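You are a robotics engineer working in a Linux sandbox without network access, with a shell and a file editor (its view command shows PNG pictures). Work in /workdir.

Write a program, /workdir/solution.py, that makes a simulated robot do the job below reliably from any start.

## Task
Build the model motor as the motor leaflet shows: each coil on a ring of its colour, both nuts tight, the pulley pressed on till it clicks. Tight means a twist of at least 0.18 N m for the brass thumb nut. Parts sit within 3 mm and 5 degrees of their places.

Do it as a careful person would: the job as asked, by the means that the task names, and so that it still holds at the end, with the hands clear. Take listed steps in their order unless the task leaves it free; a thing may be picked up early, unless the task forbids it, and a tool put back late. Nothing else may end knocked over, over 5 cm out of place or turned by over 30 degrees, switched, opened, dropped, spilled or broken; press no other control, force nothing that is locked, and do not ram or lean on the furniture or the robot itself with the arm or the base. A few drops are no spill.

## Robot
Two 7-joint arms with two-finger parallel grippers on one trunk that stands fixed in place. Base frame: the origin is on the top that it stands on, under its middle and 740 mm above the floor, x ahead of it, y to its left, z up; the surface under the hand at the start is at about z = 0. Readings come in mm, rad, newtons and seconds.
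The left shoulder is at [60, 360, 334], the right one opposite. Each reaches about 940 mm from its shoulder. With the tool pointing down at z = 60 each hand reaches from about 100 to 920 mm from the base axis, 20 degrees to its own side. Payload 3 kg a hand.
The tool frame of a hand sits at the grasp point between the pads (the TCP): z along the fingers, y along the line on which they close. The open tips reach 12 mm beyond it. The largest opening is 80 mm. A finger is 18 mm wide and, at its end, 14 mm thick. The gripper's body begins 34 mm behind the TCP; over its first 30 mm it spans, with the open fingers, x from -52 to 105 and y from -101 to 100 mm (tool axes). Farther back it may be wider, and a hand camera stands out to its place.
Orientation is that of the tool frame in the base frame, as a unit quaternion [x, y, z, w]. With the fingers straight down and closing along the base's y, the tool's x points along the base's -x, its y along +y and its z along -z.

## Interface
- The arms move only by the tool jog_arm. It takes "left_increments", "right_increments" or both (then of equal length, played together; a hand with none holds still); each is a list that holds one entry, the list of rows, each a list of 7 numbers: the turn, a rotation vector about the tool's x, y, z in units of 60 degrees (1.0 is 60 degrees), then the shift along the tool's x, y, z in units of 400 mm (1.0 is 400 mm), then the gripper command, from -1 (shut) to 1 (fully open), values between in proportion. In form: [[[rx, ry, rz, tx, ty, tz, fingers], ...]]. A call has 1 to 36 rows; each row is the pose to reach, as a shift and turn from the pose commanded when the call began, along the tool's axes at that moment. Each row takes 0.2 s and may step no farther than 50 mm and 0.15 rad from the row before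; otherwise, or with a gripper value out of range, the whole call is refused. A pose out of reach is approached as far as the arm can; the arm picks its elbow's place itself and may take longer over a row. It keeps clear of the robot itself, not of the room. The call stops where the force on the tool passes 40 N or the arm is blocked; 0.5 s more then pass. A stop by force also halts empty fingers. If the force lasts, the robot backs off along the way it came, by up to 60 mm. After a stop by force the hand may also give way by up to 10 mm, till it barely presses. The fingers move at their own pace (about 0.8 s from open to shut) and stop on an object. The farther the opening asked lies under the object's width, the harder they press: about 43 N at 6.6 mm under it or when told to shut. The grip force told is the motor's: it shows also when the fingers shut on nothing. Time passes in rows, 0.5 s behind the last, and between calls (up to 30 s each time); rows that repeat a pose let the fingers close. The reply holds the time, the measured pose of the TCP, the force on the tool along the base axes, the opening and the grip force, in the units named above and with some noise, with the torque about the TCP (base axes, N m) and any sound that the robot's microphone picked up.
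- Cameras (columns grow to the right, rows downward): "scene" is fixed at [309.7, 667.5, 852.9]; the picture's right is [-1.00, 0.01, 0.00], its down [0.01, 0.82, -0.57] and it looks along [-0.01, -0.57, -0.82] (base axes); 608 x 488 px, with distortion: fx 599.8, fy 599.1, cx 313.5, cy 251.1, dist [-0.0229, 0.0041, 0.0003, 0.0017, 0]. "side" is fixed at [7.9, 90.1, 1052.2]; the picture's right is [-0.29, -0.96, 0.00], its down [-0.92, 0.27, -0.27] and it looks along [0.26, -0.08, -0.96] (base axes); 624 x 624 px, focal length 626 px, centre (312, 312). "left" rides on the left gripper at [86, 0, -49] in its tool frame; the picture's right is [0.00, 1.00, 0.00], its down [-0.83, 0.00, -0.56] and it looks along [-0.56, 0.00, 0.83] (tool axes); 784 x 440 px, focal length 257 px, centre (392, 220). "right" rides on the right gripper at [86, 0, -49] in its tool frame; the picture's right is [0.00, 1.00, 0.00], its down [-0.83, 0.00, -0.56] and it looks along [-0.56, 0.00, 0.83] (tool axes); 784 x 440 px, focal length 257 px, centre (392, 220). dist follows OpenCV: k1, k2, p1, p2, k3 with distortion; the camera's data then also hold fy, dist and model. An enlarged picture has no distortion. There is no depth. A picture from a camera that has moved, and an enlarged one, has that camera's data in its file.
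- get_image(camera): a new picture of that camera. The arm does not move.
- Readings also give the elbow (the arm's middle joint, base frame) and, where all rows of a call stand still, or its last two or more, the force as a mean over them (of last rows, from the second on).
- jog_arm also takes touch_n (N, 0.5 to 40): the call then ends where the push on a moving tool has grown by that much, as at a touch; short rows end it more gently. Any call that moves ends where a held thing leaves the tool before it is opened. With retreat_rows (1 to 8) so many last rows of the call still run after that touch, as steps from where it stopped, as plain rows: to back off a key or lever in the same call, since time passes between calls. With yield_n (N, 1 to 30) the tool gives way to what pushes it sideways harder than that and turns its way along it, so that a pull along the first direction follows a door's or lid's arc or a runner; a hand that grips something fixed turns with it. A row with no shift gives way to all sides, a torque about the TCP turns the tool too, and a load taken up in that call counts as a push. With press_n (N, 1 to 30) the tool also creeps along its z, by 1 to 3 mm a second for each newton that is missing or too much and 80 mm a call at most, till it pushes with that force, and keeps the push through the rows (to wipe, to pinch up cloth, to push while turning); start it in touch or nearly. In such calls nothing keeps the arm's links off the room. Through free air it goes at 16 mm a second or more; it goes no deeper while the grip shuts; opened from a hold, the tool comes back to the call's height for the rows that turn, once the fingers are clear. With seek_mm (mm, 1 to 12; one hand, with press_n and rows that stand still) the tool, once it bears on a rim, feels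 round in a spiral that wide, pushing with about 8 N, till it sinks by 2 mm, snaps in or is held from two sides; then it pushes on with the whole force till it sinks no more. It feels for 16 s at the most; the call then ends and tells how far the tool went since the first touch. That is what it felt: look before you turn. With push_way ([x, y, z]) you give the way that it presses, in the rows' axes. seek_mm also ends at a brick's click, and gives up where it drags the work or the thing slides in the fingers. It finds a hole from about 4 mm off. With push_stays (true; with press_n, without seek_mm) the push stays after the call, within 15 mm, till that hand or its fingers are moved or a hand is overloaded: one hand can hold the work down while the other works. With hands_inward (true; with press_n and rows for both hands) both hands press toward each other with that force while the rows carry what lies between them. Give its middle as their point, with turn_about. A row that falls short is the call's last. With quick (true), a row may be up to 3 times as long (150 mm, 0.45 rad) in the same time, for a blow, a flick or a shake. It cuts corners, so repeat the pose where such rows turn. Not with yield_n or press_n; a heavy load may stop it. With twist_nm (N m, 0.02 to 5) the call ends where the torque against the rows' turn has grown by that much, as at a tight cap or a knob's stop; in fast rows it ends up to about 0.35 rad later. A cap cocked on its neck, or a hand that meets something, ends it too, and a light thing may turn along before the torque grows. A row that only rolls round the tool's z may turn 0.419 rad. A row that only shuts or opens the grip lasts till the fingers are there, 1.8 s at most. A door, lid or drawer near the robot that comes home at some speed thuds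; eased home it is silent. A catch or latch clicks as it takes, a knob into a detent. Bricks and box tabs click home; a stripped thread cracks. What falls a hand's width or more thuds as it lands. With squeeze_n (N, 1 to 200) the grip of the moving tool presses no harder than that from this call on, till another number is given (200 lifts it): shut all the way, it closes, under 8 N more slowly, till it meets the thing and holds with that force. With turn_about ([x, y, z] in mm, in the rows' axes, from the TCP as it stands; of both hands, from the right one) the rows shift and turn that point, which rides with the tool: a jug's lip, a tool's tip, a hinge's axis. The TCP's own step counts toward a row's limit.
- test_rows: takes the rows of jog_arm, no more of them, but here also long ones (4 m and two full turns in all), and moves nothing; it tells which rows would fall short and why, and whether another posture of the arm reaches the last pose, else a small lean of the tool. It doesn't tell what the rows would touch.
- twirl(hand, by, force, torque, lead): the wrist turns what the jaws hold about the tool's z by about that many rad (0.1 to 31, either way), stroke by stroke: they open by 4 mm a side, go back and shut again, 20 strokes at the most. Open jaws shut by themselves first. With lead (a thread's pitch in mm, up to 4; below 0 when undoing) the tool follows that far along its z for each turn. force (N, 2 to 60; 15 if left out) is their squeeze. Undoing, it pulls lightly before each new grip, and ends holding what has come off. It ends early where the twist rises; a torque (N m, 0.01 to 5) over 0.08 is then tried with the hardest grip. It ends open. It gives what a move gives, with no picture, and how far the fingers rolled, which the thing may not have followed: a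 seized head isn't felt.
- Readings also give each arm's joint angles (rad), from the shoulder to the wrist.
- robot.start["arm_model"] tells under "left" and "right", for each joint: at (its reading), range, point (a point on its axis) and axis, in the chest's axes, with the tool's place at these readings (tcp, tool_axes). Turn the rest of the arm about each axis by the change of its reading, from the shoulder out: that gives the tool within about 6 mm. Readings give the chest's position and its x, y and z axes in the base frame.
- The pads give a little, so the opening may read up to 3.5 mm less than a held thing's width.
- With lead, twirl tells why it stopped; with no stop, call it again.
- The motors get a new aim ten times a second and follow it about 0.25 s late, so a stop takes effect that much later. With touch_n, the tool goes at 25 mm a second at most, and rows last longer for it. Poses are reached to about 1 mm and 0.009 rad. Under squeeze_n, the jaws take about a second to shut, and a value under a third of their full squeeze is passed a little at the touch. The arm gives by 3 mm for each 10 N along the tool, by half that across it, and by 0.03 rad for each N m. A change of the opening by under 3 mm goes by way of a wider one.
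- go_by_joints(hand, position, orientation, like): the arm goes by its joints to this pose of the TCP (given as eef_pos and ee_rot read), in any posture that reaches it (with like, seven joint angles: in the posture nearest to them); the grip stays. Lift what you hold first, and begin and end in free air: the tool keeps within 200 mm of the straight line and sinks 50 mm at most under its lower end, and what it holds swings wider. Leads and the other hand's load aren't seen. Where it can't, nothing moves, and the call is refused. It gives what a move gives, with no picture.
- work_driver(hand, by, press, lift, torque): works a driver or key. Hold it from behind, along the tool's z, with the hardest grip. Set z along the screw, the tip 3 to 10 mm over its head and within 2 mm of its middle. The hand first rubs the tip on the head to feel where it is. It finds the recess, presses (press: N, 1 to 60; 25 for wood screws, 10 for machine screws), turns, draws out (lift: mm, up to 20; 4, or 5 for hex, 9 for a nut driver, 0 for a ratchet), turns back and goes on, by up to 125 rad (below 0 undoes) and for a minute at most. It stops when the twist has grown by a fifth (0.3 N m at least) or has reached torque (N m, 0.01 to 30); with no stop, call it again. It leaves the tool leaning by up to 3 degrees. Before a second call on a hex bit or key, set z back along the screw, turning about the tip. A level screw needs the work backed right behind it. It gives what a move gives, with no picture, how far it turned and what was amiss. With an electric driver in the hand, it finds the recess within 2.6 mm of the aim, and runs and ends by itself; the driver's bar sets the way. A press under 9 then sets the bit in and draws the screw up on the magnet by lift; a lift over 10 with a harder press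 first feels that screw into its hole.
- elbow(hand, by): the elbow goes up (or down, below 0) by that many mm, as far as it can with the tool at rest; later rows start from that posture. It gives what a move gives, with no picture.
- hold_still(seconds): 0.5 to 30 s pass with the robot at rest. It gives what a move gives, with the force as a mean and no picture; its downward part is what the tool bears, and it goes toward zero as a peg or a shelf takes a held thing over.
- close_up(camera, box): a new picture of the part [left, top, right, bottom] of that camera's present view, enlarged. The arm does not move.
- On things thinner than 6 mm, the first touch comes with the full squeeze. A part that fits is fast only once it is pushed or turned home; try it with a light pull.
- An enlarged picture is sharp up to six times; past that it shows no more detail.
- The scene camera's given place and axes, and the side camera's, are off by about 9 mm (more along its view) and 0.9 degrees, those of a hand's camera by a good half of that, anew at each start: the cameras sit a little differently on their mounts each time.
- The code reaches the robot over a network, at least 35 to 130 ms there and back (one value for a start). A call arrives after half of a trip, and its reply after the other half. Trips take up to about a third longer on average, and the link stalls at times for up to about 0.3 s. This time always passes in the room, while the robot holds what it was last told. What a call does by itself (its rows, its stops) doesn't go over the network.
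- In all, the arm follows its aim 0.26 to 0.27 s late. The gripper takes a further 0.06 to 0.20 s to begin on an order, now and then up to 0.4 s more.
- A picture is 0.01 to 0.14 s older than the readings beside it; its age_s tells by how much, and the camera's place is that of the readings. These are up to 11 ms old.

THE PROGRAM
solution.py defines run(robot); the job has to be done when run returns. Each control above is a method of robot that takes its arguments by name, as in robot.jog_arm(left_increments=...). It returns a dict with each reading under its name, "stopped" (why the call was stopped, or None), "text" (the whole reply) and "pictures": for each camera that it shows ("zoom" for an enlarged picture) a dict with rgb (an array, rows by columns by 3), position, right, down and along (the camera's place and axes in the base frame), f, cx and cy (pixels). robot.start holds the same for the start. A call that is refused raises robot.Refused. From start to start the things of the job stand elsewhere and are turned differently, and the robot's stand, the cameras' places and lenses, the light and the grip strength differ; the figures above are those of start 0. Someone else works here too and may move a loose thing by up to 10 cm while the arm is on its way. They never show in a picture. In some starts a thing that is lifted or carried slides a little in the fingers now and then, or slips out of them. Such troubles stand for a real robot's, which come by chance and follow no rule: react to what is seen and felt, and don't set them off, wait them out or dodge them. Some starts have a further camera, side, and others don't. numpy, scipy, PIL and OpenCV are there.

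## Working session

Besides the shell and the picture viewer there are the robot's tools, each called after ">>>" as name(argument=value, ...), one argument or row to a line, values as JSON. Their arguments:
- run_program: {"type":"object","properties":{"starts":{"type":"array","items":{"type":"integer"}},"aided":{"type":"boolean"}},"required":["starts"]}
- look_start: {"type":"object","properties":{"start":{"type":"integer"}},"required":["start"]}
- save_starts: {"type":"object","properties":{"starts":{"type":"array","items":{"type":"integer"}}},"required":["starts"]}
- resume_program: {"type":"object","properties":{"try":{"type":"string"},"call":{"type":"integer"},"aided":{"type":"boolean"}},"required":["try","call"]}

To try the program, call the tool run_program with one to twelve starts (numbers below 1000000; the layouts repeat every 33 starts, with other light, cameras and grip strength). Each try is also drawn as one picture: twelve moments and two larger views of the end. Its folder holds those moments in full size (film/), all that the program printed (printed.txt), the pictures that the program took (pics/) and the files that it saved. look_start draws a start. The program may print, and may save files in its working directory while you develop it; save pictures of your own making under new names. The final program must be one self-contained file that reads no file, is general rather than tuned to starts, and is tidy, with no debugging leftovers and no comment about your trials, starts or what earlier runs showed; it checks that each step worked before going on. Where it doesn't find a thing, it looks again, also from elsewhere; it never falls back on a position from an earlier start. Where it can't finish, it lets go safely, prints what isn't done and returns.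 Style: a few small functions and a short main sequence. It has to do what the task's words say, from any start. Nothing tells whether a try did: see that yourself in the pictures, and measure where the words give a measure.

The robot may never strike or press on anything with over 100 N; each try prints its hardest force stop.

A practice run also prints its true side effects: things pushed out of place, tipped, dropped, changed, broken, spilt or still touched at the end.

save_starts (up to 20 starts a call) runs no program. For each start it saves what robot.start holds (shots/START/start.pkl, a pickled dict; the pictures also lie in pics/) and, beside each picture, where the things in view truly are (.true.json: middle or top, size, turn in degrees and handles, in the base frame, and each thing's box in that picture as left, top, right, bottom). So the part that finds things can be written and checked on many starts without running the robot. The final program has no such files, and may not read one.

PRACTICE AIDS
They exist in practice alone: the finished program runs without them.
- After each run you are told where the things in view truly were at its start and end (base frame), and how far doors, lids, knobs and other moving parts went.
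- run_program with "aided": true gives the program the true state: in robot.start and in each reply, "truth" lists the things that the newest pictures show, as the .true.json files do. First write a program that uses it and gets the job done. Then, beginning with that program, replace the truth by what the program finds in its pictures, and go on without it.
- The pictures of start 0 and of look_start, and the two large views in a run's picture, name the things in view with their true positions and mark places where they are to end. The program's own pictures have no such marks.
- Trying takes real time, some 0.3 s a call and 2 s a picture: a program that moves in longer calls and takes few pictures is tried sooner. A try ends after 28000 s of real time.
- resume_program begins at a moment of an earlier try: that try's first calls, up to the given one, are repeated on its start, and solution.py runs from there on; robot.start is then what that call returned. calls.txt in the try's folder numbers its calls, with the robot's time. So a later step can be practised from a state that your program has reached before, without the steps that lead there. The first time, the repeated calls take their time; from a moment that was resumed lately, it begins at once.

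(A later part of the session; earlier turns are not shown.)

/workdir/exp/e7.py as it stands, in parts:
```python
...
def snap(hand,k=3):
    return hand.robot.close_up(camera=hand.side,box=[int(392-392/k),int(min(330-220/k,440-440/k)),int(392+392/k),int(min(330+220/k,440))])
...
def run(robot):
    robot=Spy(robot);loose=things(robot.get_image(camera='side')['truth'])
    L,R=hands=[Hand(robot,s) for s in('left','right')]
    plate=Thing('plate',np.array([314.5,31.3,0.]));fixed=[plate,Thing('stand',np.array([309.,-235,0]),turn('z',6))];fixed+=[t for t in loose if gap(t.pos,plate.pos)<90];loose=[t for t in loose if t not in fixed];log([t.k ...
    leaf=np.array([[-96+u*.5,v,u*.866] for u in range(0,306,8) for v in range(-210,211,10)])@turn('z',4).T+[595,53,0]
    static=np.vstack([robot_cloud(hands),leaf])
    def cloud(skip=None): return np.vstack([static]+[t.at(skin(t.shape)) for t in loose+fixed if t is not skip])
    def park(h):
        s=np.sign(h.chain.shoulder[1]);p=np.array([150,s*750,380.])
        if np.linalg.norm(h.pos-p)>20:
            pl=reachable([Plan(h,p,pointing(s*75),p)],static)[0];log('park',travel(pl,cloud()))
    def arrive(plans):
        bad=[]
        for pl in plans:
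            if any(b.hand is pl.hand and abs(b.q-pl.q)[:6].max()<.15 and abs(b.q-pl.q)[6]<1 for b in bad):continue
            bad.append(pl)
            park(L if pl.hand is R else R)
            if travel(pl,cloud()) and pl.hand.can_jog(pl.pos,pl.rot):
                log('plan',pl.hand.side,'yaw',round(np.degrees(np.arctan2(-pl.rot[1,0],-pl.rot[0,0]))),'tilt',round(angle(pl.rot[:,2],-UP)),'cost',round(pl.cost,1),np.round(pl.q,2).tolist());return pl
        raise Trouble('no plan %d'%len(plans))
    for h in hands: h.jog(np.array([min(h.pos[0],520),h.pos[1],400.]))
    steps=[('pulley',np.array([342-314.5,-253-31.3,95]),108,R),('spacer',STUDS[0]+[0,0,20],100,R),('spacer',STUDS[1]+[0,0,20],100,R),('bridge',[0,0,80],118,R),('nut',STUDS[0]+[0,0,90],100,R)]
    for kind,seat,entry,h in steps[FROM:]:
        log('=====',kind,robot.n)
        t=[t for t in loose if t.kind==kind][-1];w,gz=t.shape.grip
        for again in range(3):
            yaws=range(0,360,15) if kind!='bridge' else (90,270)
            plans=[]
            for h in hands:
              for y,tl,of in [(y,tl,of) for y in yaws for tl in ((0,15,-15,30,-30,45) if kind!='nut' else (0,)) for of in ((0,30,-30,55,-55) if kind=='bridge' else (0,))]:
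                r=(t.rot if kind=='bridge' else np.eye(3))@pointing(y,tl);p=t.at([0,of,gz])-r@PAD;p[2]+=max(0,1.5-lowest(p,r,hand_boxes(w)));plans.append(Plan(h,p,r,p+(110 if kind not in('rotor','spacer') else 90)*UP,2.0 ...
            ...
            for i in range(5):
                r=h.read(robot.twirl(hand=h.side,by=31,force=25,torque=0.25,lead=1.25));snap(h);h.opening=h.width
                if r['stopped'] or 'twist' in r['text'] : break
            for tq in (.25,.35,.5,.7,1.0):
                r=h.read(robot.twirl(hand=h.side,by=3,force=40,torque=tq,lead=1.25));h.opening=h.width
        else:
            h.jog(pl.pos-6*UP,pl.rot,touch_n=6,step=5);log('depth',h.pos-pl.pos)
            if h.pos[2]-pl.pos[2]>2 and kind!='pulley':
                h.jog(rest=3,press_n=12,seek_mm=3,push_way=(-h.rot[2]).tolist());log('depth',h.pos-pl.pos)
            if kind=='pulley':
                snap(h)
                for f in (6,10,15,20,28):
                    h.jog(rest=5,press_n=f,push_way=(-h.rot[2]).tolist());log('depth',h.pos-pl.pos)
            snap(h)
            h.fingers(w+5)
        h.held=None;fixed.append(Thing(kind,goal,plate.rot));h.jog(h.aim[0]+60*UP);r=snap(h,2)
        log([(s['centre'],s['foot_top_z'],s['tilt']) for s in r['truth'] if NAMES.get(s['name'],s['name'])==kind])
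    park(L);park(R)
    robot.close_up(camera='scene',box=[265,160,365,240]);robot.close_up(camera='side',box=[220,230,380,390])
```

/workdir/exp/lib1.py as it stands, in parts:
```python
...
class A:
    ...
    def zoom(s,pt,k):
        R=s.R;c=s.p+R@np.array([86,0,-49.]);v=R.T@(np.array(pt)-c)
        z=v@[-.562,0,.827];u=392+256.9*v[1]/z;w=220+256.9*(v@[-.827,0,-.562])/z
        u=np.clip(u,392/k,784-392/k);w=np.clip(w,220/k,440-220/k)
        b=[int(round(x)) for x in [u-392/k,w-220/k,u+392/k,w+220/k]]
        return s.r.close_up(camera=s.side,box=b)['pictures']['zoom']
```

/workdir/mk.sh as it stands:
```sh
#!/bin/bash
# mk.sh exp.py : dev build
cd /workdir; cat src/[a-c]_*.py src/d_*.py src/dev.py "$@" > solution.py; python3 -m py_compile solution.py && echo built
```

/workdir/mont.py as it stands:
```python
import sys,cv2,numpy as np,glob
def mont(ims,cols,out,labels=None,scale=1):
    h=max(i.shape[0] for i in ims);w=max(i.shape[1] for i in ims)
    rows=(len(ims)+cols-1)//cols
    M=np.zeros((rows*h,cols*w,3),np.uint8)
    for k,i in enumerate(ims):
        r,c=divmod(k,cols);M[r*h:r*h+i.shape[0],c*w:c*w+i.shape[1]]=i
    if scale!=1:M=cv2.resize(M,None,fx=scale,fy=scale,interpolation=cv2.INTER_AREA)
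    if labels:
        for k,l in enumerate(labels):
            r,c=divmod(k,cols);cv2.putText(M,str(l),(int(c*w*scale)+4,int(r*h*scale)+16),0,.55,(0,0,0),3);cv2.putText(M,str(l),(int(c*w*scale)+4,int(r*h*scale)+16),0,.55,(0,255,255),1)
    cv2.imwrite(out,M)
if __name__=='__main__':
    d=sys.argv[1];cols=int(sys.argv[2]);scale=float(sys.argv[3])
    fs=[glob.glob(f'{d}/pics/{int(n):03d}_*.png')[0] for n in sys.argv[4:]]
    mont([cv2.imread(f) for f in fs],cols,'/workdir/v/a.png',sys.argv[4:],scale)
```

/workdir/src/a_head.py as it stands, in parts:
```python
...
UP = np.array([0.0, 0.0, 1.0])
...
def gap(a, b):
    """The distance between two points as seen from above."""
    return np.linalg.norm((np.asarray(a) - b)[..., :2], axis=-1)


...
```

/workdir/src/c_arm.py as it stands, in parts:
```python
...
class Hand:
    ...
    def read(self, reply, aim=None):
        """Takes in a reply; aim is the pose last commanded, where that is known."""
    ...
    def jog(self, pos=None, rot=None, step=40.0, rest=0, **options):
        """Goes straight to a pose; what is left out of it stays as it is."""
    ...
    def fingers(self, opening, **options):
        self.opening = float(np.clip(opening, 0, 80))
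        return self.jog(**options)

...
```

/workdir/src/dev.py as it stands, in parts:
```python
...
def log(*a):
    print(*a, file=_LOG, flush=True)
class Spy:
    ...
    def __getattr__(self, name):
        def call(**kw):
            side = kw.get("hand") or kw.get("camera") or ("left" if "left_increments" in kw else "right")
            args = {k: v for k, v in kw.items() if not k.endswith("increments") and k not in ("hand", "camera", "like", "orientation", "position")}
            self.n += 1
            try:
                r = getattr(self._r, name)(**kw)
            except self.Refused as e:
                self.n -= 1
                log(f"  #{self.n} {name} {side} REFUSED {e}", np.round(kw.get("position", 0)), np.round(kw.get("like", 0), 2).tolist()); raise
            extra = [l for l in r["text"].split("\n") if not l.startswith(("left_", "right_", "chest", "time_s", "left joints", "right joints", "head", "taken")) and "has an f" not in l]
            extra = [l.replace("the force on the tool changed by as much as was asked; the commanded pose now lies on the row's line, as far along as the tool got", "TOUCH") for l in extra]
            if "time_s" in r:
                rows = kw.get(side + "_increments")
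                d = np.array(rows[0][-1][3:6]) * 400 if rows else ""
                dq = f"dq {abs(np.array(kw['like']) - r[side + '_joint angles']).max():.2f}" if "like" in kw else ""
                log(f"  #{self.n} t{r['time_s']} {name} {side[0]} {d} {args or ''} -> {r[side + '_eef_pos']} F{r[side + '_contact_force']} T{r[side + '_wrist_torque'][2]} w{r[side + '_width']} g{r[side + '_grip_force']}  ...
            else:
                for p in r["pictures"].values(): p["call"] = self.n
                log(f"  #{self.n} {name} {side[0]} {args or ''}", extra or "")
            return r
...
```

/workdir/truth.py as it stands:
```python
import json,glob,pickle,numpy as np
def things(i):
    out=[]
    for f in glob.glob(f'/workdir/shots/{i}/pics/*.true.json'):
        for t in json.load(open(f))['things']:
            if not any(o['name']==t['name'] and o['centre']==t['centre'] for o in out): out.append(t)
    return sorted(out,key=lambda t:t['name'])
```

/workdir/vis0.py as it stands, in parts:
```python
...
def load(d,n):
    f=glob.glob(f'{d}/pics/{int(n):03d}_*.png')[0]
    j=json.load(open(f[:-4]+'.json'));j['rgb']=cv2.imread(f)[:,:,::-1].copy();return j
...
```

>>> run_program(
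  starts=[0],
  aided=true,
)

```text
start 0: the program ran to its end; ended at 416 s after 143 calls; force stops 1, the hardest at 40 N; side effects: none; picture: runs/016_start0/film.png
truly, at the start (base frame, mm): red coil middle [493.0, 323.0, 12.0], turned -106.0 degrees; yellow coil middle [172.0, 171.0, 12.0], turned -48.0 degrees; blue coil middle [297.0, 331.0, 12.0], turned 114.0 degrees; red coil middle [259.0, 221.0, 12.0], turned -152.0 degrees; yellow coil middle [462.0, 393.0, 12.0], turned -53.0 degrees; blue coil middle [237.0, 322.0, 12.0], turned -76.0 degrees; spacer tube middle [251.0, -303.0, 50.0], turned -84.0 degrees; spacer tube middle [354.0, -155.0, 50.0], turned -84.0 degrees; bronze bush middle [460.0, -228.0, 9.0], turned 97.0 degrees; magnet rotor middle [342.0, -253.0, 56.0], turned -84.0 degrees; bearing bridge middle [435.0, 255.0, 5.0], turned -90.0 degrees; bronze bush middle [192.0, -99.0, 9.0], turned 90.0 degrees; brass thumb nut middle [197.0, 35.0, 8.0], turned -42.0 degrees; brass thumb nut middle [436.0, 1.0, 8.0], turned -90.0 degrees; belt pulley middle [251.0, 396.0, 8.0], turned 7.0 degrees; motor leaflet middle [595.0, 53.0, 133.0], turned -86.0 degrees
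truly, at the end (base frame, mm): red coil middle [493.0, 323.0, 12.0], turned -106.0 degrees; yellow coil middle [172.0, 171.0, 12.0], turned -48.0 degrees; blue coil middle [297.0, 331.0, 12.0], turned 114.0 degrees; red coil middle [259.0, 221.0, 12.0], turned -152.0 degrees; yellow coil middle [462.0, 393.0, 12.0], turned -53.0 degrees; blue coil middle [237.0, 322.0, 12.0], turned -76.0 degrees; spacer tube middle [315.0, -55.0, 50.0], turned -33.0 degrees; spacer tube middle [314.0, 117.0, 50.0], turned -14.0 degrees; bronze bush middle [460.0, -228.0, 9.0], turned 97.0 degrees; magnet rotor middle [342.0, -253.0, 56.0], turned -84.0 degrees; bearing bridge middle [437.0, 254.0, 5.0], turned -90.0 degrees; bronze bush middle [192.0, -99.0, 9.0], turned 90.0 degrees; brass thumb nut middle [197.0, 35.0, 8.0], turned -42.0 degrees; brass thumb nut middle [315.0, 117.0, 97.0], turned -76.0 degrees; belt pulley middle [251.0, 396.0, 8.0], turned 7.0 degrees; blue knurled nut middle [175.0, -754.0, 91.0], turned -90.0 degrees
```

```bash
cd /workdir; grep -E "=====|plan|depth|seek|moved|park|twirl|press_n|^\[|touch" runs/016_start0/log.txt | sed -e "s/'push_way': \[[^]]*\]//" | cut -c1-420 | head -90
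```

```text
['red coil', 'yellow coil', 'blue coil', 'red coil', 'yellow coil', 'blue coil', 'spacer', 'spacer', 'bush', 'rotor', 'bridge', 'bush', 'nut', 'nut', 'pulley']
===== pulley 3
park True
  #4 go_by_joints right REFUSED it found no way there; nothing moved [252. 395. 126.] [1.05, 0.95, 0.34, 1.24, -0.06, 0.86, -1.08]
  #4 go_by_joints right REFUSED it found no way there; nothing moved [252. 396. 126.] [1.29, 1.11, -0.04, 0.83, 0.3, 1.29, 1.17]
  #4 go_by_joints right REFUSED it found no way there; nothing moved [252. 396. 126.] [1.26, 1.11, 0.02, 0.84, 0.24, 1.28, -1.96]
  #4 go_by_joints right REFUSED it found no way there; nothing moved [252. 396. 126.] [1.27, 1.03, -0.01, 1.01, 0.3, 1.14, -1.74]
  #4 go_by_joints right REFUSED it found no way there; nothing moved [252. 396. 126.] [1.34, 1.03, -0.13, 1.0, 0.41, 1.15, 1.36]
  #4 go_by_joints right REFUSED it found no way there; nothing moved [251. 395. 126.] [1.12, 0.88, 0.25, 1.37, -0.08, 0.69, -0.52]
  #4 go_by_joints right REFUSED it found no way there; nothing moved [251. 396. 124.] [1.23, 1.02, 0.17, 1.02, -0.16, 1.11, -0.71]
  #4 go_by_joints right REFUSED it found no way there; nothing moved [251. 395. 126.] [0.69, 1.13, 0.91, 1.32, -0.87, 0.87, -3.3]
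  #4 go_by_joints right REFUSED it found no way there; nothing moved [251. 396. 124.] [1.17, 1.03, 0.27, 1.02, -0.26, 1.12, -3.03]
  #5 go_by_joints right REFUSED it found no way there; nothing moved [251. 396. 124.] [1.05, 1.08, 0.48, 1.01, -0.46, 1.15, -3.21]
  #5 go_by_joints right REFUSED it found no way there; nothing moved [252. 396. 127.] [1.22, 1.08, -0.02, 0.94, 0.58, 1.24, 1.25]
  #5 go_by_joints right REFUSED it found no way there; nothing moved [251. 395. 126.] [0.88, 0.95, 0.58, 1.38, -0.57, 0.71, -3.12]
  #5 go_by_joints right REFUSED it found no way there; nothing moved [252. 396. 126.] [1.44, 0.99, -0.27, 1.12, 0.56, 1.06, 1.54]
  #5 go_by_joints right REFUSED it found no way there; nothing moved [252. 396. 127.] [0.97, 1.12, 0.45, 0.96, 0.13, 1.17, -1.74]
  #5 go_by_joints right REFUSED it found no way there; nothing moved [251. 396. 124.] [0.92, 1.17, 0.77, 0.99, -0.74, 1.23, -3.39]
  #5 go_by_joints right REFUSED it found no way there; nothing moved [252. 395. 127.] [0.9, 1.02, 0.51, 1.21, 0.11, 0.91, -1.52]
  #5 go_by_joints right REFUSED it found no way there; nothing moved [252. 395. 127.] [1.28, 0.96, -0.09, 1.18, 0.7, 1.03, 1.38]
  #5 go_by_joints right REFUSED it found no way there; nothing moved [251. 395. 127.] [0.92, 0.87, 0.46, 1.57, -0.07, 0.33, -0.62]
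  #5 go_by_joints right REFUSED it found no way there; nothing moved [252. 395. 126.] [1.6, 0.99, -0.5, 1.2, 0.77, 1.01, 1.7]
  #5 go_by_joints right REFUSED it found no way there; nothing moved [252. 395. 127.] [1.38, 0.89, -0.18, 1.33, 0.84, 0.85, 1.52]
park True
plan left yaw 30 tilt 45 cost 20.2 [-0.2, -0.1, -0.12, 2.84, 0.15, 1.18, 0.1]
plan left yaw -5 tilt 44 cost 4.8 [0.96, 0.97, 0.01, 1.03, 0.54, 1.7, 0.78]
  #22 t29.1 jog_arm l [-16.1  -0.6  16.4] {'touch_n': 6} -> [345.5, -253.6, 123.9] F[-0.6, 0.3, -0.5] T-0.02 w0.0 g29.9  ['stops so far: 1, the hardest at 40 N']
depth [ 0.2  0.7 -6.6]
  #24 t31.0 jog_arm l [0. 0. 0.] {'press_n': 6, } -> [345.9, -254.2, 122.3] F[-0.1, 1.3, 3.9] T-0.01 w0.0 g29.8  ['stops so far: 1, the hardest at 40 N']
depth [ 0.6  0.1 -8.2]
  #25 t32.7 jog_arm l [0. 0. 0.] {'press_n': 10, } -> [345.9, -254.6, 122.3] F[0.1, 0.6, 8.6] T-0.03 w0.0 g30.2  ['stops so far: 1, the hardest at 40 N']
depth [ 0.6 -0.3 -8.2]
  #26 t34.5 jog_arm l [0. 0. 0.] {'press_n': 15, } -> [346.3, -255.1, 122.4] F[-0.7, 1.0, 13.7] T0.0 w0.0 g29.8  ['stops so far: 1, the hardest at 40 N']
depth [ 1.  -0.8 -8.1]
  #27 t36.3 jog_arm l [0. 0. 0.] {'press_n': 20, } -> [347.0, -256.0, 122.2] F[-0.5, 0.6, 20.8] T-0.02 w0.0 g29.9  ['stops so far: 1, the hardest at 40 N']
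depth [ 1.7 -1.7 -8.3]
  #28 t38.1 jog_arm l [0. 0. 0.] {'press_n': 28, } -> [347.1, -256.8, 122.4] F[-0.9, 0.5, 28.2] T-0.01 w0.0 g30.2  ['stops so far: 1, the hardest at 40 N']
depth [ 1.8 -2.5 -8.1]
[([251.0, 396.0, 8.0], [0.0, 16.0], 0)]
===== spacer 32
plan left yaw -90 tilt 0 cost 3.3 [0.93, 0.36, 0.12, 2.06, -0.06, 0.73, -0.48]
plan left yaw -21 tilt 0 cost 9.8 [0.76, -0.3, 0.01, 2.86, -0.0, 0.58, 0.4]
  #46 t57.3 jog_arm l [-0.1 -0.4 90. ] {'touch_n': 6} -> [313.8, 116.5, 71.5] F[-2.0, 1.3, 5.8] T-0.02 w15.1 g42.8  ['stops so far: 1, the hardest at 40 N', 'stopped in row 19 (left hand): TOUCH']
depth [ 0.1  0.1 -0.3]
[([251.0, -303.0, 50.0], [20.0, 80.0], 0), ([315.0, 117.0, 50.0], [20.0, 80.0], 0)]
===== spacer 50
  #50 go_by_joints left REFUSED it found no way there; nothing moved [ 251. -303.  162.] [1.18, 0.62, 0.13, 1.62, -0.1, 0.9, -0.48]
  #50 go_by_joints left REFUSED it found no way there; nothing moved [ 251. -303.  162.] [1.31, 0.62, -0.02, 1.63, 0.02, 0.9, 0.76]
  #50 go_by_joints left REFUSED it found no way there; nothing moved [ 251. -303.  162.] [1.29, 0.62, -0.01, 1.63, 0.0, 0.9, -2.12]
  #50 go_by_joints left REFUSED it found no way there; nothing moved [ 251. -303.  162.] [1.43, 0.62, -0.16, 1.62, 0.12, 0.9, -0.87]
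  #50 go_by_joints left REFUSED it found no way there; nothing moved [ 252. -303.  162.] [1.25, 0.71, -0.02, 1.45, 0.25, 1.15, 0.85]
plan left yaw -120 tilt 15 cost 7.8 [0.98, 0.57, 0.31, 1.8, 0.05, 0.62, -0.91]
plan left yaw -66 tilt 15 cost 8.4 [0.74, 0.02, 0.28, 2.61, 0.12, 0.26, -0.25]
  #64 t73.8 jog_arm l [22.9  0.2 87. ] {'touch_n': 6} -> [314.2, -53.0, 150.0] F[0.3, -1.1, 1.6] T-0.02 w15.0 g42.5  ['stops so far: 1, the hardest at 40 N', 'stopped in row 4 (left hand): TOUCH']
depth [ 0.  -0.3 78.8]
  #65 t86.4 jog_arm l [0. 0. 0.] {'press_n': 12, 'seek_mm': 3, } -> [314.1, -53.6, 71.0] F[0.4, -5.8, 2.3] T0.03 w14.9 g43.3  ['stops so far: 1, the hardest at 40 N']
depth [-0.1 -0.9 -0.2]
[([315.0, -56.0, 50.0], [20.0, 80.0], 0), ([315.0, 117.0, 50.0], [20.0, 80.0], 0)]
===== bridge 69
plan left yaw -90 tilt 0 cost 10.8 [0.3, -0.04, -0.1, 2.78, -0.01, 0.4, -1.37]
plan left yaw -90 tilt 0 cost 3.1 [0.88, -0.12, -0.02, 2.75, -0.01, 0.51, -0.7]
  #83 t102.5 jog_arm l [-0.1 -0.1 48. ] {'touch_n': 6} -> [314.4, 61.6, 87.8] F[0.4, 0.0, -0.2] T-0.03 w0.1 g33.7  ['stops so far: 1, the hardest at 40 N']
depth [ 0.  -0.4 -5.6]
[([437.0, 254.0, 5.0], [0.0, 10.0], 0)]
===== nut 87
plan left yaw -135 tilt 0 cost 5.8 [0.83, 0.26, -0.06, 2.33, 0.03, 0.55, -1.62]
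plan left yaw -120 tilt 0 cost 11.5 [0.74, -0.18, 0.03, 2.87, 0.02, 0.45, -1.35]
  #101 t116.8 jog_arm l [ 0.1  0.  14. ] {'touch_n': 4} -> [314.4, 115.2, 113.1] F[-1.0, -0.4, -0.5] T0.01 w24.5 g43.5  ['stops so far: 1, the hardest at 40 N', 'stopped in row 3 (left hand): TOUCH']
  #103 t180.8 twirl l  {'by': 31, 'force': 25, 'torque': 0.25, 'lead': 1.25} -> [314.6, 116.4, 109.0] F[-0.3, 0.3, -0.5] T0.01 w38.6 g0.0  ['stops so far: 1, the hardest at 40 N', 'fingers rolled: 17.628', 'strokes: 7']
  #105 t243.3 twirl l  {'by': 31, 'force': 25, 'torque': 0.25, 'lead': 1.25} -> [314.9, 116.4, 107.3] F[-0.3, -0.5, -0.2] T-0.02 w38.6 g0.1  ['stops so far: 1, the hardest at 40 N', 'fingers rolled: 15.708', 'strokes: 6']
  #107 t302.5 twirl l  {'by': 31, 'force': 25, 'torque': 0.25, 'lead': 1.25} -> [314.9, 116.6, 106.4] F[-0.4, 0.7, -0.1] T0.01 w39.2 g0.0  ['stops so far: 1, the hardest at 40 N', 'fingers rolled: 7.383', 'strokes: 7', 'stopped: the twist at the wrist rose to the torque asked for']
  #109 t314.6 twirl l  {'by': 3, 'force': 40, 'torque': 0.25, 'lead': 1.25} -> [315.1, 116.6, 106.3] F[-0.7, -0.3, 0.6] T0.0 w38.6 g0.0  ['stops so far: 1, the hardest at 40 N', 'fingers rolled: 0.0', 'strokes: 2', 'stopped: the twist at the wrist rose to the torque asked for']
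  #110 t328.9 twirl l  {'by': 3, 'force': 40, 'torque': 0.35, 'lead': 1.25} -> [314.7, 116.8, 106.1] F[0.4, 0.0, 0.5] T0.02 w38.4 g0.1  ['stops so far: 1, the hardest at 40 N', 'fingers rolled: 0.384', 'strokes: 2', 'stopped: the twist at the wrist rose to the torque asked for']
  #111 t365.5 twirl l  {'by': 3, 'force': 40, 'torque': 0.5, 'lead': 1.25} -> [315.4, 117.3, 105.9] F[0.6, -0.9, -0.3] T-0.03 w38.5 g0.1  ['stops so far: 1, the hardest at 40 N', 'fingers rolled: 2.025', 'strokes: 4', 'stopped: the twist at the wrist rose to the torque asked for']
  #112 t384.1 twirl l  {'by': 3, 'force': 40, 'torque': 0.7, 'lead': 1.25} -> [315.1, 116.9, 106.1] F[0.9, -0.2, 0.3] T0.03 w38.5 g0.1  ['stops so far: 1, the hardest at 40 N', 'fingers rolled: 3.002', 'strokes: 2']
  #113 t410.0 twirl l  {'by': 3, 'force': 40, 'torque': 1.0, 'lead': 1.25} -> [315.2, 117.1, 105.9] F[0.2, 0.4, 0.1] T-0.02 w39.1 g0.0  ['stops so far: 1, the hardest at 40 N', 'fingers rolled: 3.002', 'strokes: 3']
[([197.0, 35.0, 8.0], [0.0, 15.0], 0), ([315.0, 117.0, 97.0], [90.0, 105.0], 0)]
park True
```

```bash
cd /workdir; sed -i 's/and "has an f" not in l\]/and "has an f" not in l and "stops so far" not in l]/' src/dev.py; grep -v REFUSED runs/016_start0/log.txt | sed -e "s/'push_way': \[[^]]*\]//" -e "s/'stops so far: 1, the hardest at 40 N'//" | awk '/#(9|1[0-6]|7[0-9]) /' | cut -c1-300
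```

```text
  #9 t16.3 jog_arm l [-49.5   0.   49.5]  -> [253.1, 398.4, 57.7] F[0.7, -0.6, -1.3] T-0.01 w49.9 g0.1  
  #10 get_image l  
  #11 t17.6 jog_arm l [-28.3   0.   28.3]  -> [254.4, 397.0, 35.0] F[0.2, -1.3, 4.2] T0.01 w49.9 g0.0  [, 'stopped in row 3 (left hand): the force on the tool passed its limit at 40 N (the readings are from after the stop); the commanded pose is now the measured one']
  #12 t19.0 jog_arm l [0. 0. 0.]  -> [254.5, 396.9, 35.5] F[-0.9, 0.4, 4.2] T0.05 w0.0 g29.7  []
  #13 t20.5 jog_arm l [ 65.1   0.  -65.1]  -> [254.7, 394.0, 127.3] F[-0.3, 0.6, 0.4] T0.02 w0.0 g29.9  []
  #14 close_up l {'box': [261, 256, 522, 403]} 
  #15 t22.0 go_by_joints l   -> [254.2, 394.3, 199.8] F[-0.3, -1.0, 0.0] T0.01 w0.0 g29.8 dq 0.00 []
  #16 t25.7 go_by_joints l   -> [345.3, -254.6, 199.7] F[0.3, -0.4, -0.3] T0.03 w0.0 g29.8 dq 0.04 []
  #70 t91.6 go_by_joints l   -> [434.9, 285.3, 123.7] F[-1.1, 0.2, 0.2] T0.01 w21.2 g0.0 dq 0.01 []
  #71 test_rows l  ['every row is in reach']
  #72 t92.7 jog_arm l [ 0.  0. 70.]  -> [434.0, 285.1, 52.8] F[-0.1, -0.2, -0.8] T-0.03 w48.3 g0.1  []
  #73 get_image l  
  #74 t93.9 jog_arm l [ 0.  0. 40.]  -> [434.6, 285.5, 13.4] F[1.2, 0.6, 0.8] T0.04 w48.3 g0.1  []
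  #75 t95.1 jog_arm l [0. 0. 0.]  -> [434.5, 285.7, 13.4] F[-0.4, 0.4, 0.1] T-0.03 w31.4 g42.7  []
  #76 t97.0 jog_arm l [   0.    0. -110.]  -> [435.6, 285.6, 114.6] F[0.2, -0.6, 0.0] T0.01 w0.1 g32.9  [, 'stopped in row 6 (left hand): the held thing left the tool; the commanded pose is now the measured one']
  #77 close_up l {'box': [261, 256, 522, 403]} 
  #78 t98.9 go_by_joints l   -> [313.9, 61.6, 156.4] F[0.1, -0.2, 0.5] T-0.01 w0.1 g33.6 dq 0.04 []
  #79 test_rows l  ['every row is in reach']
```

```bash
cd /workdir
python3 - <<'E'
from truth import things
for i in range(33):
    T=things(i);g=lambda n:[t for t in T if n in t['name']]
    f=lambda t:f"({t['centre'][0]:.0f},{t['centre'][1]:.0f},{t['centre'][2]:.0f})"
    print(i,'pul',*[f(t) for t in g('pulley')],'rot',*[f(t) for t in g('magnet rotor')],'bridge',*[f(t)+f"{t['yaw']:.0f}" for t in g('bearing bridge')],'leaf',*[f(t)+f"{t['yaw']:.0f}" for t in g('motor leaflet')],'sp',*[f(t) for t in g('spacer')])
E
```

```text
0 pul (251,396,8) rot (342,-253,56) bridge (435,255,5)-90 leaf (595,53,133)-86 sp (251,-303,50) (354,-155,50)
1 pul (199,156,8) rot (372,-288,56) bridge (457,197,5)-95 leaf sp (269,-302,50) (417,-200,50)
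2 pul (276,285,8) rot (388,-359,56) bridge (452,93,5)-101 leaf sp (300,-415,50) (393,-260,50)
3 pul (278,461,8) rot (300,-124,56) bridge (452,169,5)97 leaf (602,174,133)-92 sp (205,-166,50) (321,-28,50)
4 pul (236,287,8) rot (372,-217,52) bridge (446,369,5)172 leaf (598,105,133)-88 sp (255,-159,50) (381,-30,50)
5 pul (435,133,8) rot (408,-332,52) bridge (558,321,5)39 leaf (580,-17,133)-91 sp (232,-301,50) (369,-184,50)
6 pul (353,322,8) rot (382,-349,52) bridge (441,204,5)-87 leaf (592,85,133)-90 sp (265,-256,50) (425,-175,50)
7 pul (129,42,8) rot (373,-376,56) bridge (442,148,5)-91 leaf (593,-40,133)-93 sp (279,-420,50) (391,-280,50)
8 pul (572,250,8) rot (324,-264,56) bridge (414,318,5)-93 leaf (598,-72,133)-93 sp (253,-341,50) (304,-168,50)
9 pul (150,50,8) rot (117,-140,52) bridge (408,168,5)-89 leaf (597,-74,133)-89 sp (262,-372,50) (380,-236,50)
10 pul (224,432,8) rot (313,-209,56) bridge (442,274,5)-90 leaf (596,103,133)-91 sp (219,-253,50) (331,-112,50)
11 pul (4,126,8) rot (398,-372,52) bridge (345,254,5)-95 leaf (547,-27,133)-92 sp (240,-309,50) (349,-166,50)
12 pul (270,191,8) rot (371,-382,56) bridge (435,155,5)-90 leaf (569,-58,133)-91 sp (273,-417,50) (398,-287,50)
13 pul (242,126,8) rot (360,-450,52) bridge (450,128,5)-94 leaf sp (284,-362,50) (411,-234,50)
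14 pul (244,-24,8) rot (411,-504,52) bridge (469,172,5)105 leaf (602,-173,133)-93 sp (287,-473,50) (392,-326,50)
15 pul (446,145,8) rot (487,-401,52) bridge (501,261,5)155 leaf (609,-66,133)-92 sp (310,-418,50) (399,-261,50)
16 pul (292,126,8) rot (406,-497,52) bridge (461,145,5)-179 leaf (588,-159,133)-91 sp (260,-459,50) (376,-321,50)
17 pul (614,52,8) rot (327,-433,56) bridge (425,54,5)-90 leaf (592,-213,133)-97 sp (234,-479,50) (343,-336,50)
18 pul (467,106,8) rot (380,-465,56) bridge (374,187,5)-9 leaf (602,-175,133)-94 sp (278,-485,50) (421,-375,50)
19 pul (179,370,8) rot (349,-198,52) bridge (354,576,5)-165 leaf (576,227,133)-90 sp (237,-49,50) (358,84,50)
20 pul (440,117,8) rot (438,-346,44) bridge (504,407,5)-113 leaf sp (296,-271,50) (409,-130,50)
21 pul (232,14,8) rot (303,-557,56) bridge (450,-161,5)-84 leaf (611,-314,133)-88 sp (200,-575,50) (345,-469,50)
22 pul (231,-258,8) rot (40,-625,52) bridge (389,-232,5)-90 leaf (550,-457,133)-94 sp (224,-761,50) (349,-632,50)
23 pul (442,21,8) rot (443,-446,52) bridge (482,290,5)-176 leaf (596,-50,133)-90 sp (298,-422,50) (400,-273,50)
24 pul (187,311,8) rot (390,-394,52) bridge (416,250,5)-94 leaf (589,-64,133)-85 sp (262,-351,50) (373,-210,50)
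25 pul (284,94,8) rot (405,-471,52) bridge (415,241,5)-126 leaf (612,-93,133)-89 sp (294,-412,50) (414,-278,50)
26 pul (248,373,8) rot (359,-374,52) bridge (391,255,5)-91 leaf (546,-4,133)-87 sp (241,-327,50) (341,-178,50)
27 pul (280,299,8) rot (427,-378,52) bridge (435,155,5)-90 leaf (572,-44,133)-88 sp (262,-372,50) (380,-236,50)
28 pul (347,138,8) rot (369,-314,56) bridge (540,260,5)-7 leaf (596,-164,133)-85 sp (277,-363,50) (381,-216,50)
29 pul (278,270,8) rot (24,-183,52) bridge (368,252,5)-84 leaf sp (253,-349,50) (331,-187,50)
30 pul (538,454,8) rot (422,-213,52) bridge (393,364,5)-74 leaf (583,179,133)-88 sp (251,-226,50) (366,-88,50)
31 pul (419,341,8) rot (429,-279,52) bridge (441,71,5)-80 leaf sp (255,-276,50) (377,-144,50)
32 pul (328,124,8) rot (413,-360,52) bridge (457,271,5)105 leaf (602,-95,133)-88 sp (236,-370,50) (354,-233,50)
```

```bash
cd /workdir
python3 - <<'E'
s=open('exp/e7.py').read()
a=s.index("    steps=[('pulley'");b=s.index("    for kind,seat,entry,h in steps")
s=s[:a]+"""    ro=[t for t in loose if t.kind=='rotor'][0];plate.pos=ro.pos*[1,1,0];fixed.clear()
    steps=[('pulley',np.array([0,0,95]),108,R)]
"""+s[b:]
s=s.replace("[595,53,0]","[600,-164,0]").replace("fixed+=[t for t in loose if gap(t.pos,plate.pos)<90];","")
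s=s.replace("            h.fingers(w+5)\n","            h.fingers(w+5);snap(h);h.fingers(0,squeeze_n=20);h.jog(h.aim[0]+6*UP,step=1,touch_n=3);snap(h);h.jog(h.aim[0]-6*UP,step=1,touch_n=3);h.fingers(w+5)\n")
s=s.replace("for f in (6,10,15,20,28):","for f in (6,10,15,20,25,30):").replace("push_way=(-h.rot[2]).tolist());log('depth',h.pos-pl.pos)\n            snap","push_way=(-h.rot[2]).tolist());log('depth',h.pos-pl.pos,[(s['centre'],s['foot_top_z']) for s in snap(h)['truth'] if 'pulley' in s['name']])\n            snap")
s=s.replace("    park(L);park(R)\n","    return\n")
open('exp/e8.py','w').write(s)
E
./mk.sh exp/e8.py
```

```text
built
```

>>> run_program(
  starts=[28],
  aided=true,
)

```text
start 28: the program ran to its end; ended at 41 s after 42 calls; force stops 0; side effects: none; picture: runs/017_start28/film.png
truly, at the start (base frame, mm): red coil middle [457.0, 135.0, 12.0], turned 103.0 degrees; yellow coil middle [204.0, 111.0, 12.0], turned -81.0 degrees; blue coil middle [442.0, -34.0, 12.0], turned -34.0 degrees; red coil middle [163.0, 193.0, 12.0], turned -8.0 degrees; yellow coil middle [313.0, 237.0, 12.0], turned 10.0 degrees; blue coil middle [153.0, 105.0, 12.0], turned -92.0 degrees; spacer tube middle [277.0, -363.0, 50.0], turned -84.0 degrees; spacer tube middle [381.0, -216.0, 50.0], turned -84.0 degrees; bronze bush middle [377.0, -429.0, 9.0], turned -47.0 degrees; magnet rotor middle [369.0, -314.0, 56.0], turned -84.0 degrees; bearing bridge middle [540.0, 260.0, 5.0], turned -7.0 degrees; bronze bush middle [183.0, -407.0, 9.0], turned 119.0 degrees; brass thumb nut middle [184.0, -22.0, 8.0], turned 72.0 degrees; brass thumb nut middle [397.0, 252.0, 8.0], turned 167.0 degrees; belt pulley middle [347.0, 138.0, 8.0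], turned 157.0 degrees; motor leaflet middle [596.0, -164.0, 133.0], turned -85.0 degrees
truly, at the end (base frame, mm): red coil middle [457.0, 135.0, 12.0], turned 103.0 degrees; yellow coil middle [204.0, 111.0, 12.0], turned -81.0 degrees; blue coil middle [442.0, -34.0, 12.0], turned -34.0 degrees; red coil middle [163.0, 193.0, 12.0], turned -8.0 degrees; yellow coil middle [313.0, 237.0, 12.0], turned 10.0 degrees; blue coil middle [153.0, 105.0, 12.0], turned -92.0 degrees; spacer tube middle [277.0, -363.0, 50.0], turned -84.0 degrees; spacer tube middle [382.0, -216.0, 50.0], turned -84.0 degrees; bronze bush middle [377.0, -429.0, 9.0], turned -47.0 degrees; magnet rotor middle [369.0, -314.0, 56.0], turned -84.0 degrees; bearing bridge middle [540.0, 260.0, 5.0], turned -7.0 degrees; bronze bush middle [183.0, -407.0, 9.0], turned 119.0 degrees; brass thumb nut middle [184.0, -22.0, 8.0], turned 72.0 degrees; brass thumb nut middle [397.0, 252.0, 8.0], turned 167.0 degrees; belt pulley middle [369.0, -314.0, 104.0], turned -13.0 degrees; rotor stand middle [337.0, -295.0, 17.0], turned -84.0 degrees
```

```bash
cd /workdir; grep -v -E "REFUSED|close_up|get_im" runs/017_start28/log.txt | sed -e "s/'push_way': \[[^]]*\]//" | cut -c1-300 | tail -42
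```

```text
['red coil', 'yellow coil', 'blue coil', 'red coil', 'yellow coil', 'blue coil', 'spacer', 'spacer', 'bush', 'rotor', 'bridge', 'bush', 'nut', 'nut', 'pulley']
  #2 t1.1 jog_arm l [ 35.    0.  -66.1]  -> [518.3, 74.2, 398.8] F[0.2, -0.2, -0.2] T0.0 w80.0 g0.0  
  #3 t2.0 jog_arm r [  0.1  -0.1 -60.2]  -> [425.9, -369.7, 400.0] F[0.0, 0.8, -0.1] T-0.01 w80.1 g0.1  
===== pulley 3
  #4 t6.7 go_by_joints l   -> [150.0, 750.0, 380.1] F[-0.5, -0.1, 0.2] T0.01 w80.0 g0.1 dq 0.00 
park True
  #5 t9.1 go_by_joints r   -> [346.8, 138.1, 123.7] F[-0.5, -0.6, 0.5] T0.0 w80.1 g0.1 dq 0.02 
  #6 test_rows r  ['every row is in reach']
plan right yaw 60 tilt 0 cost 5.0 [0.98, 0.39, 0.06, 2.13, -0.04, 0.62, 0.03]
  #7 t10.1 jog_arm r [ 0.  0. 70.]  -> [345.9, 138.6, 52.6] F[-1.0, 0.1, 0.9] T-0.01 w50.0 g0.1  
  #9 t11.3 jog_arm r [ 0.  0. 40.]  -> [346.1, 138.7, 12.7] F[0.5, 0.4, 0.0] T0.0 w50.0 g0.0  
  #10 t12.5 jog_arm r [0. 0. 0.]  -> [345.5, 137.5, 12.6] F[-0.4, 0.5, -0.1] T-0.01 w33.3 g27.0  
held [-1.1 -1.1 12.6]
  #11 t14.2 jog_arm r [   0.    0. -110.]  -> [346.1, 138.8, 124.1] F[0.1, -0.3, 0.3] T-0.01 w33.3 g27.3  
  #13 t16.9 go_by_joints r   -> [384.5, -31.1, 254.1] F[0.6, -0.5, -0.5] T0.02 w33.3 g26.8 dq 0.01 
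  #14 t19.1 go_by_joints r   -> [369.2, -313.2, 145.7] F[0.7, 0.2, -0.1] T-0.01 w33.3 g26.7 dq 0.05 
  #15 test_rows r  ['every row is in reach']
plan right yaw -112 tilt 0 cost 14.8 [-0.93, -0.88, 1.36, 2.89, 1.18, 0.96, 1.32]
  #18 t20.2 go_by_joints r   -> [369.8, -313.2, 124.7] F[0.4, 0.5, 0.2] T0.0 w33.3 g27.1 dq 0.11 
aim [ 369.4 -312.9  107.6]
  #19 t21.8 jog_arm r [ 0.1 -0.  23. ] {'touch_n': 6} -> [369.9, -313.6, 108.7] F[0.0, -0.3, 0.8] T-0.04 w33.3 g27.3  ['heard: snap', 'stopped in row 5 (right hand): TOUCH']
depth [ 0.5 -0.7  1.1]
  #21 t23.6 jog_arm r [0. 0. 0.] {'press_n': 6, } -> [370.1, -313.2, 108.7] F[-1.8, -0.2, 8.2] T-0.04 w33.3 g26.6  
depth [ 0.7 -0.3  1.1] [([370.0, -313.0, 104.0], [96.0, 113.0])]
  #23 t25.5 jog_arm r [0. 0. 0.] {'press_n': 10, } -> [370.2, -313.2, 108.7] F[-0.8, 0.7, 7.8] T0.01 w33.3 g26.9  
depth [ 0.8 -0.3  1.1] [([370.0, -313.0, 104.0], [96.0, 113.0])]
  #25 t27.3 jog_arm r [0. 0. 0.] {'press_n': 15, } -> [370.1, -313.1, 108.7] F[-0.9, 0.0, 15.2] T-0.02 w33.3 g26.5  
depth [ 0.7 -0.2  1.1] [([370.0, -313.0, 104.0], [96.0, 113.0])]
  #27 t29.1 jog_arm r [0. 0. 0.] {'press_n': 20, } -> [370.6, -313.1, 108.7] F[-2.3, 0.6, 17.4] T0.03 w33.3 g27.7  
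depth [ 1.2 -0.2  1.1] [([370.0, -313.0, 104.0], [96.0, 113.0])]
  #29 t30.9 jog_arm r [0. 0. 0.] {'press_n': 25, } -> [370.8, -313.1, 107.4] F[-2.5, 0.4, 23.5] T0.01 w33.3 g26.9  
depth [ 1.4 -0.2 -0.2] [([371.0, -313.0, 104.0], [96.0, 113.0])]
  #31 t32.8 jog_arm r [0. 0. 0.] {'press_n': 30, } -> [371.1, -313.4, 107.3] F[-4.3, 2.0, 32.5] T-0.01 w33.3 g27.3  
depth [ 1.7 -0.5 -0.3] [([371.0, -313.0, 104.0], [96.0, 113.0])]
  #34 t34.8 jog_arm r [0. 0. 0.]  -> [370.7, -313.1, 107.3] F[-0.5, -0.2, 0.3] T0.02 w39.2 g0.1  
  #36 t36.5 jog_arm r [0. 0. 0.] {'squeeze_n': 20} -> [370.7, -313.2, 107.3] F[0.9, 1.0, 0.4] T0.02 w33.0 g16.7  
  #37 t37.4 jog_arm r [-0.  0. -6.] {'touch_n': 3} -> [370.6, -313.1, 106.9] F[-0.6, 0.7, 1.0] T0.04 w33.0 g16.9  ['stopped in row 2 (right hand): TOUCH']
  #39 t38.5 jog_arm r [ 0. -0.  6.] {'touch_n': 3} -> [369.8, -312.7, 106.9] F[-1.2, -0.2, 0.4] T0.01 w33.0 g16.1  ['stopped in row 3 (right hand): TOUCH']
  #40 t39.5 jog_arm r [0. 0. 0.]  -> [369.8, -312.7, 106.9] F[-0.1, 0.6, 0.2] T-0.01 w39.4 g0.1  
  #41 t40.5 jog_arm r [ -0.2   0.1 -60. ]  -> [369.8, -312.8, 166.7] F[0.1, 1.1, -0.1] T0.0 w39.4 g0.2  
[([369.0, -314.0, 104.0], [96.0, 112.0], 0)]
```

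```bash
cd /workdir
ls runs/007_start20/pics; python3 -c "
import json;print(json.load(open('runs/007_start20/pics/'+sorted(f for f in __import__('os').listdir('runs/007_start20/pics') if f.endswith('zoom.json'))[0])))"; python3 - <<'E'
import glob,cv2
from mont import mont
fs=[f for s in (20,22,5) for f in sorted(glob.glob(f'runs/007_start{s}/pics/*zoom.png'))]
mont([cv2.imread(f) for f in fs],2,'v/a.png',[f[9:] for f in fs])
E
```

```text
000_left.json
000_left.png
000_right.json
000_right.png
000_scene.json
000_scene.png
000_side.json
000_side.png
006_left.json
006_left.png
007_zoom.json
007_zoom.png
008_right.json
008_right.png
009_zoom.json
009_zoom.png
{'position': [379.0, 279.7, 500.9], 'right': [-0.0009, 1.0, 0.0004], 'down': [1.0, 0.0009, 0.0046], 'along': [0.0046, 0.0004, -1.0], 'f': 342.6, 'cx': 392.0, 'cy': 293.3, 'age_s': 0.124}
```

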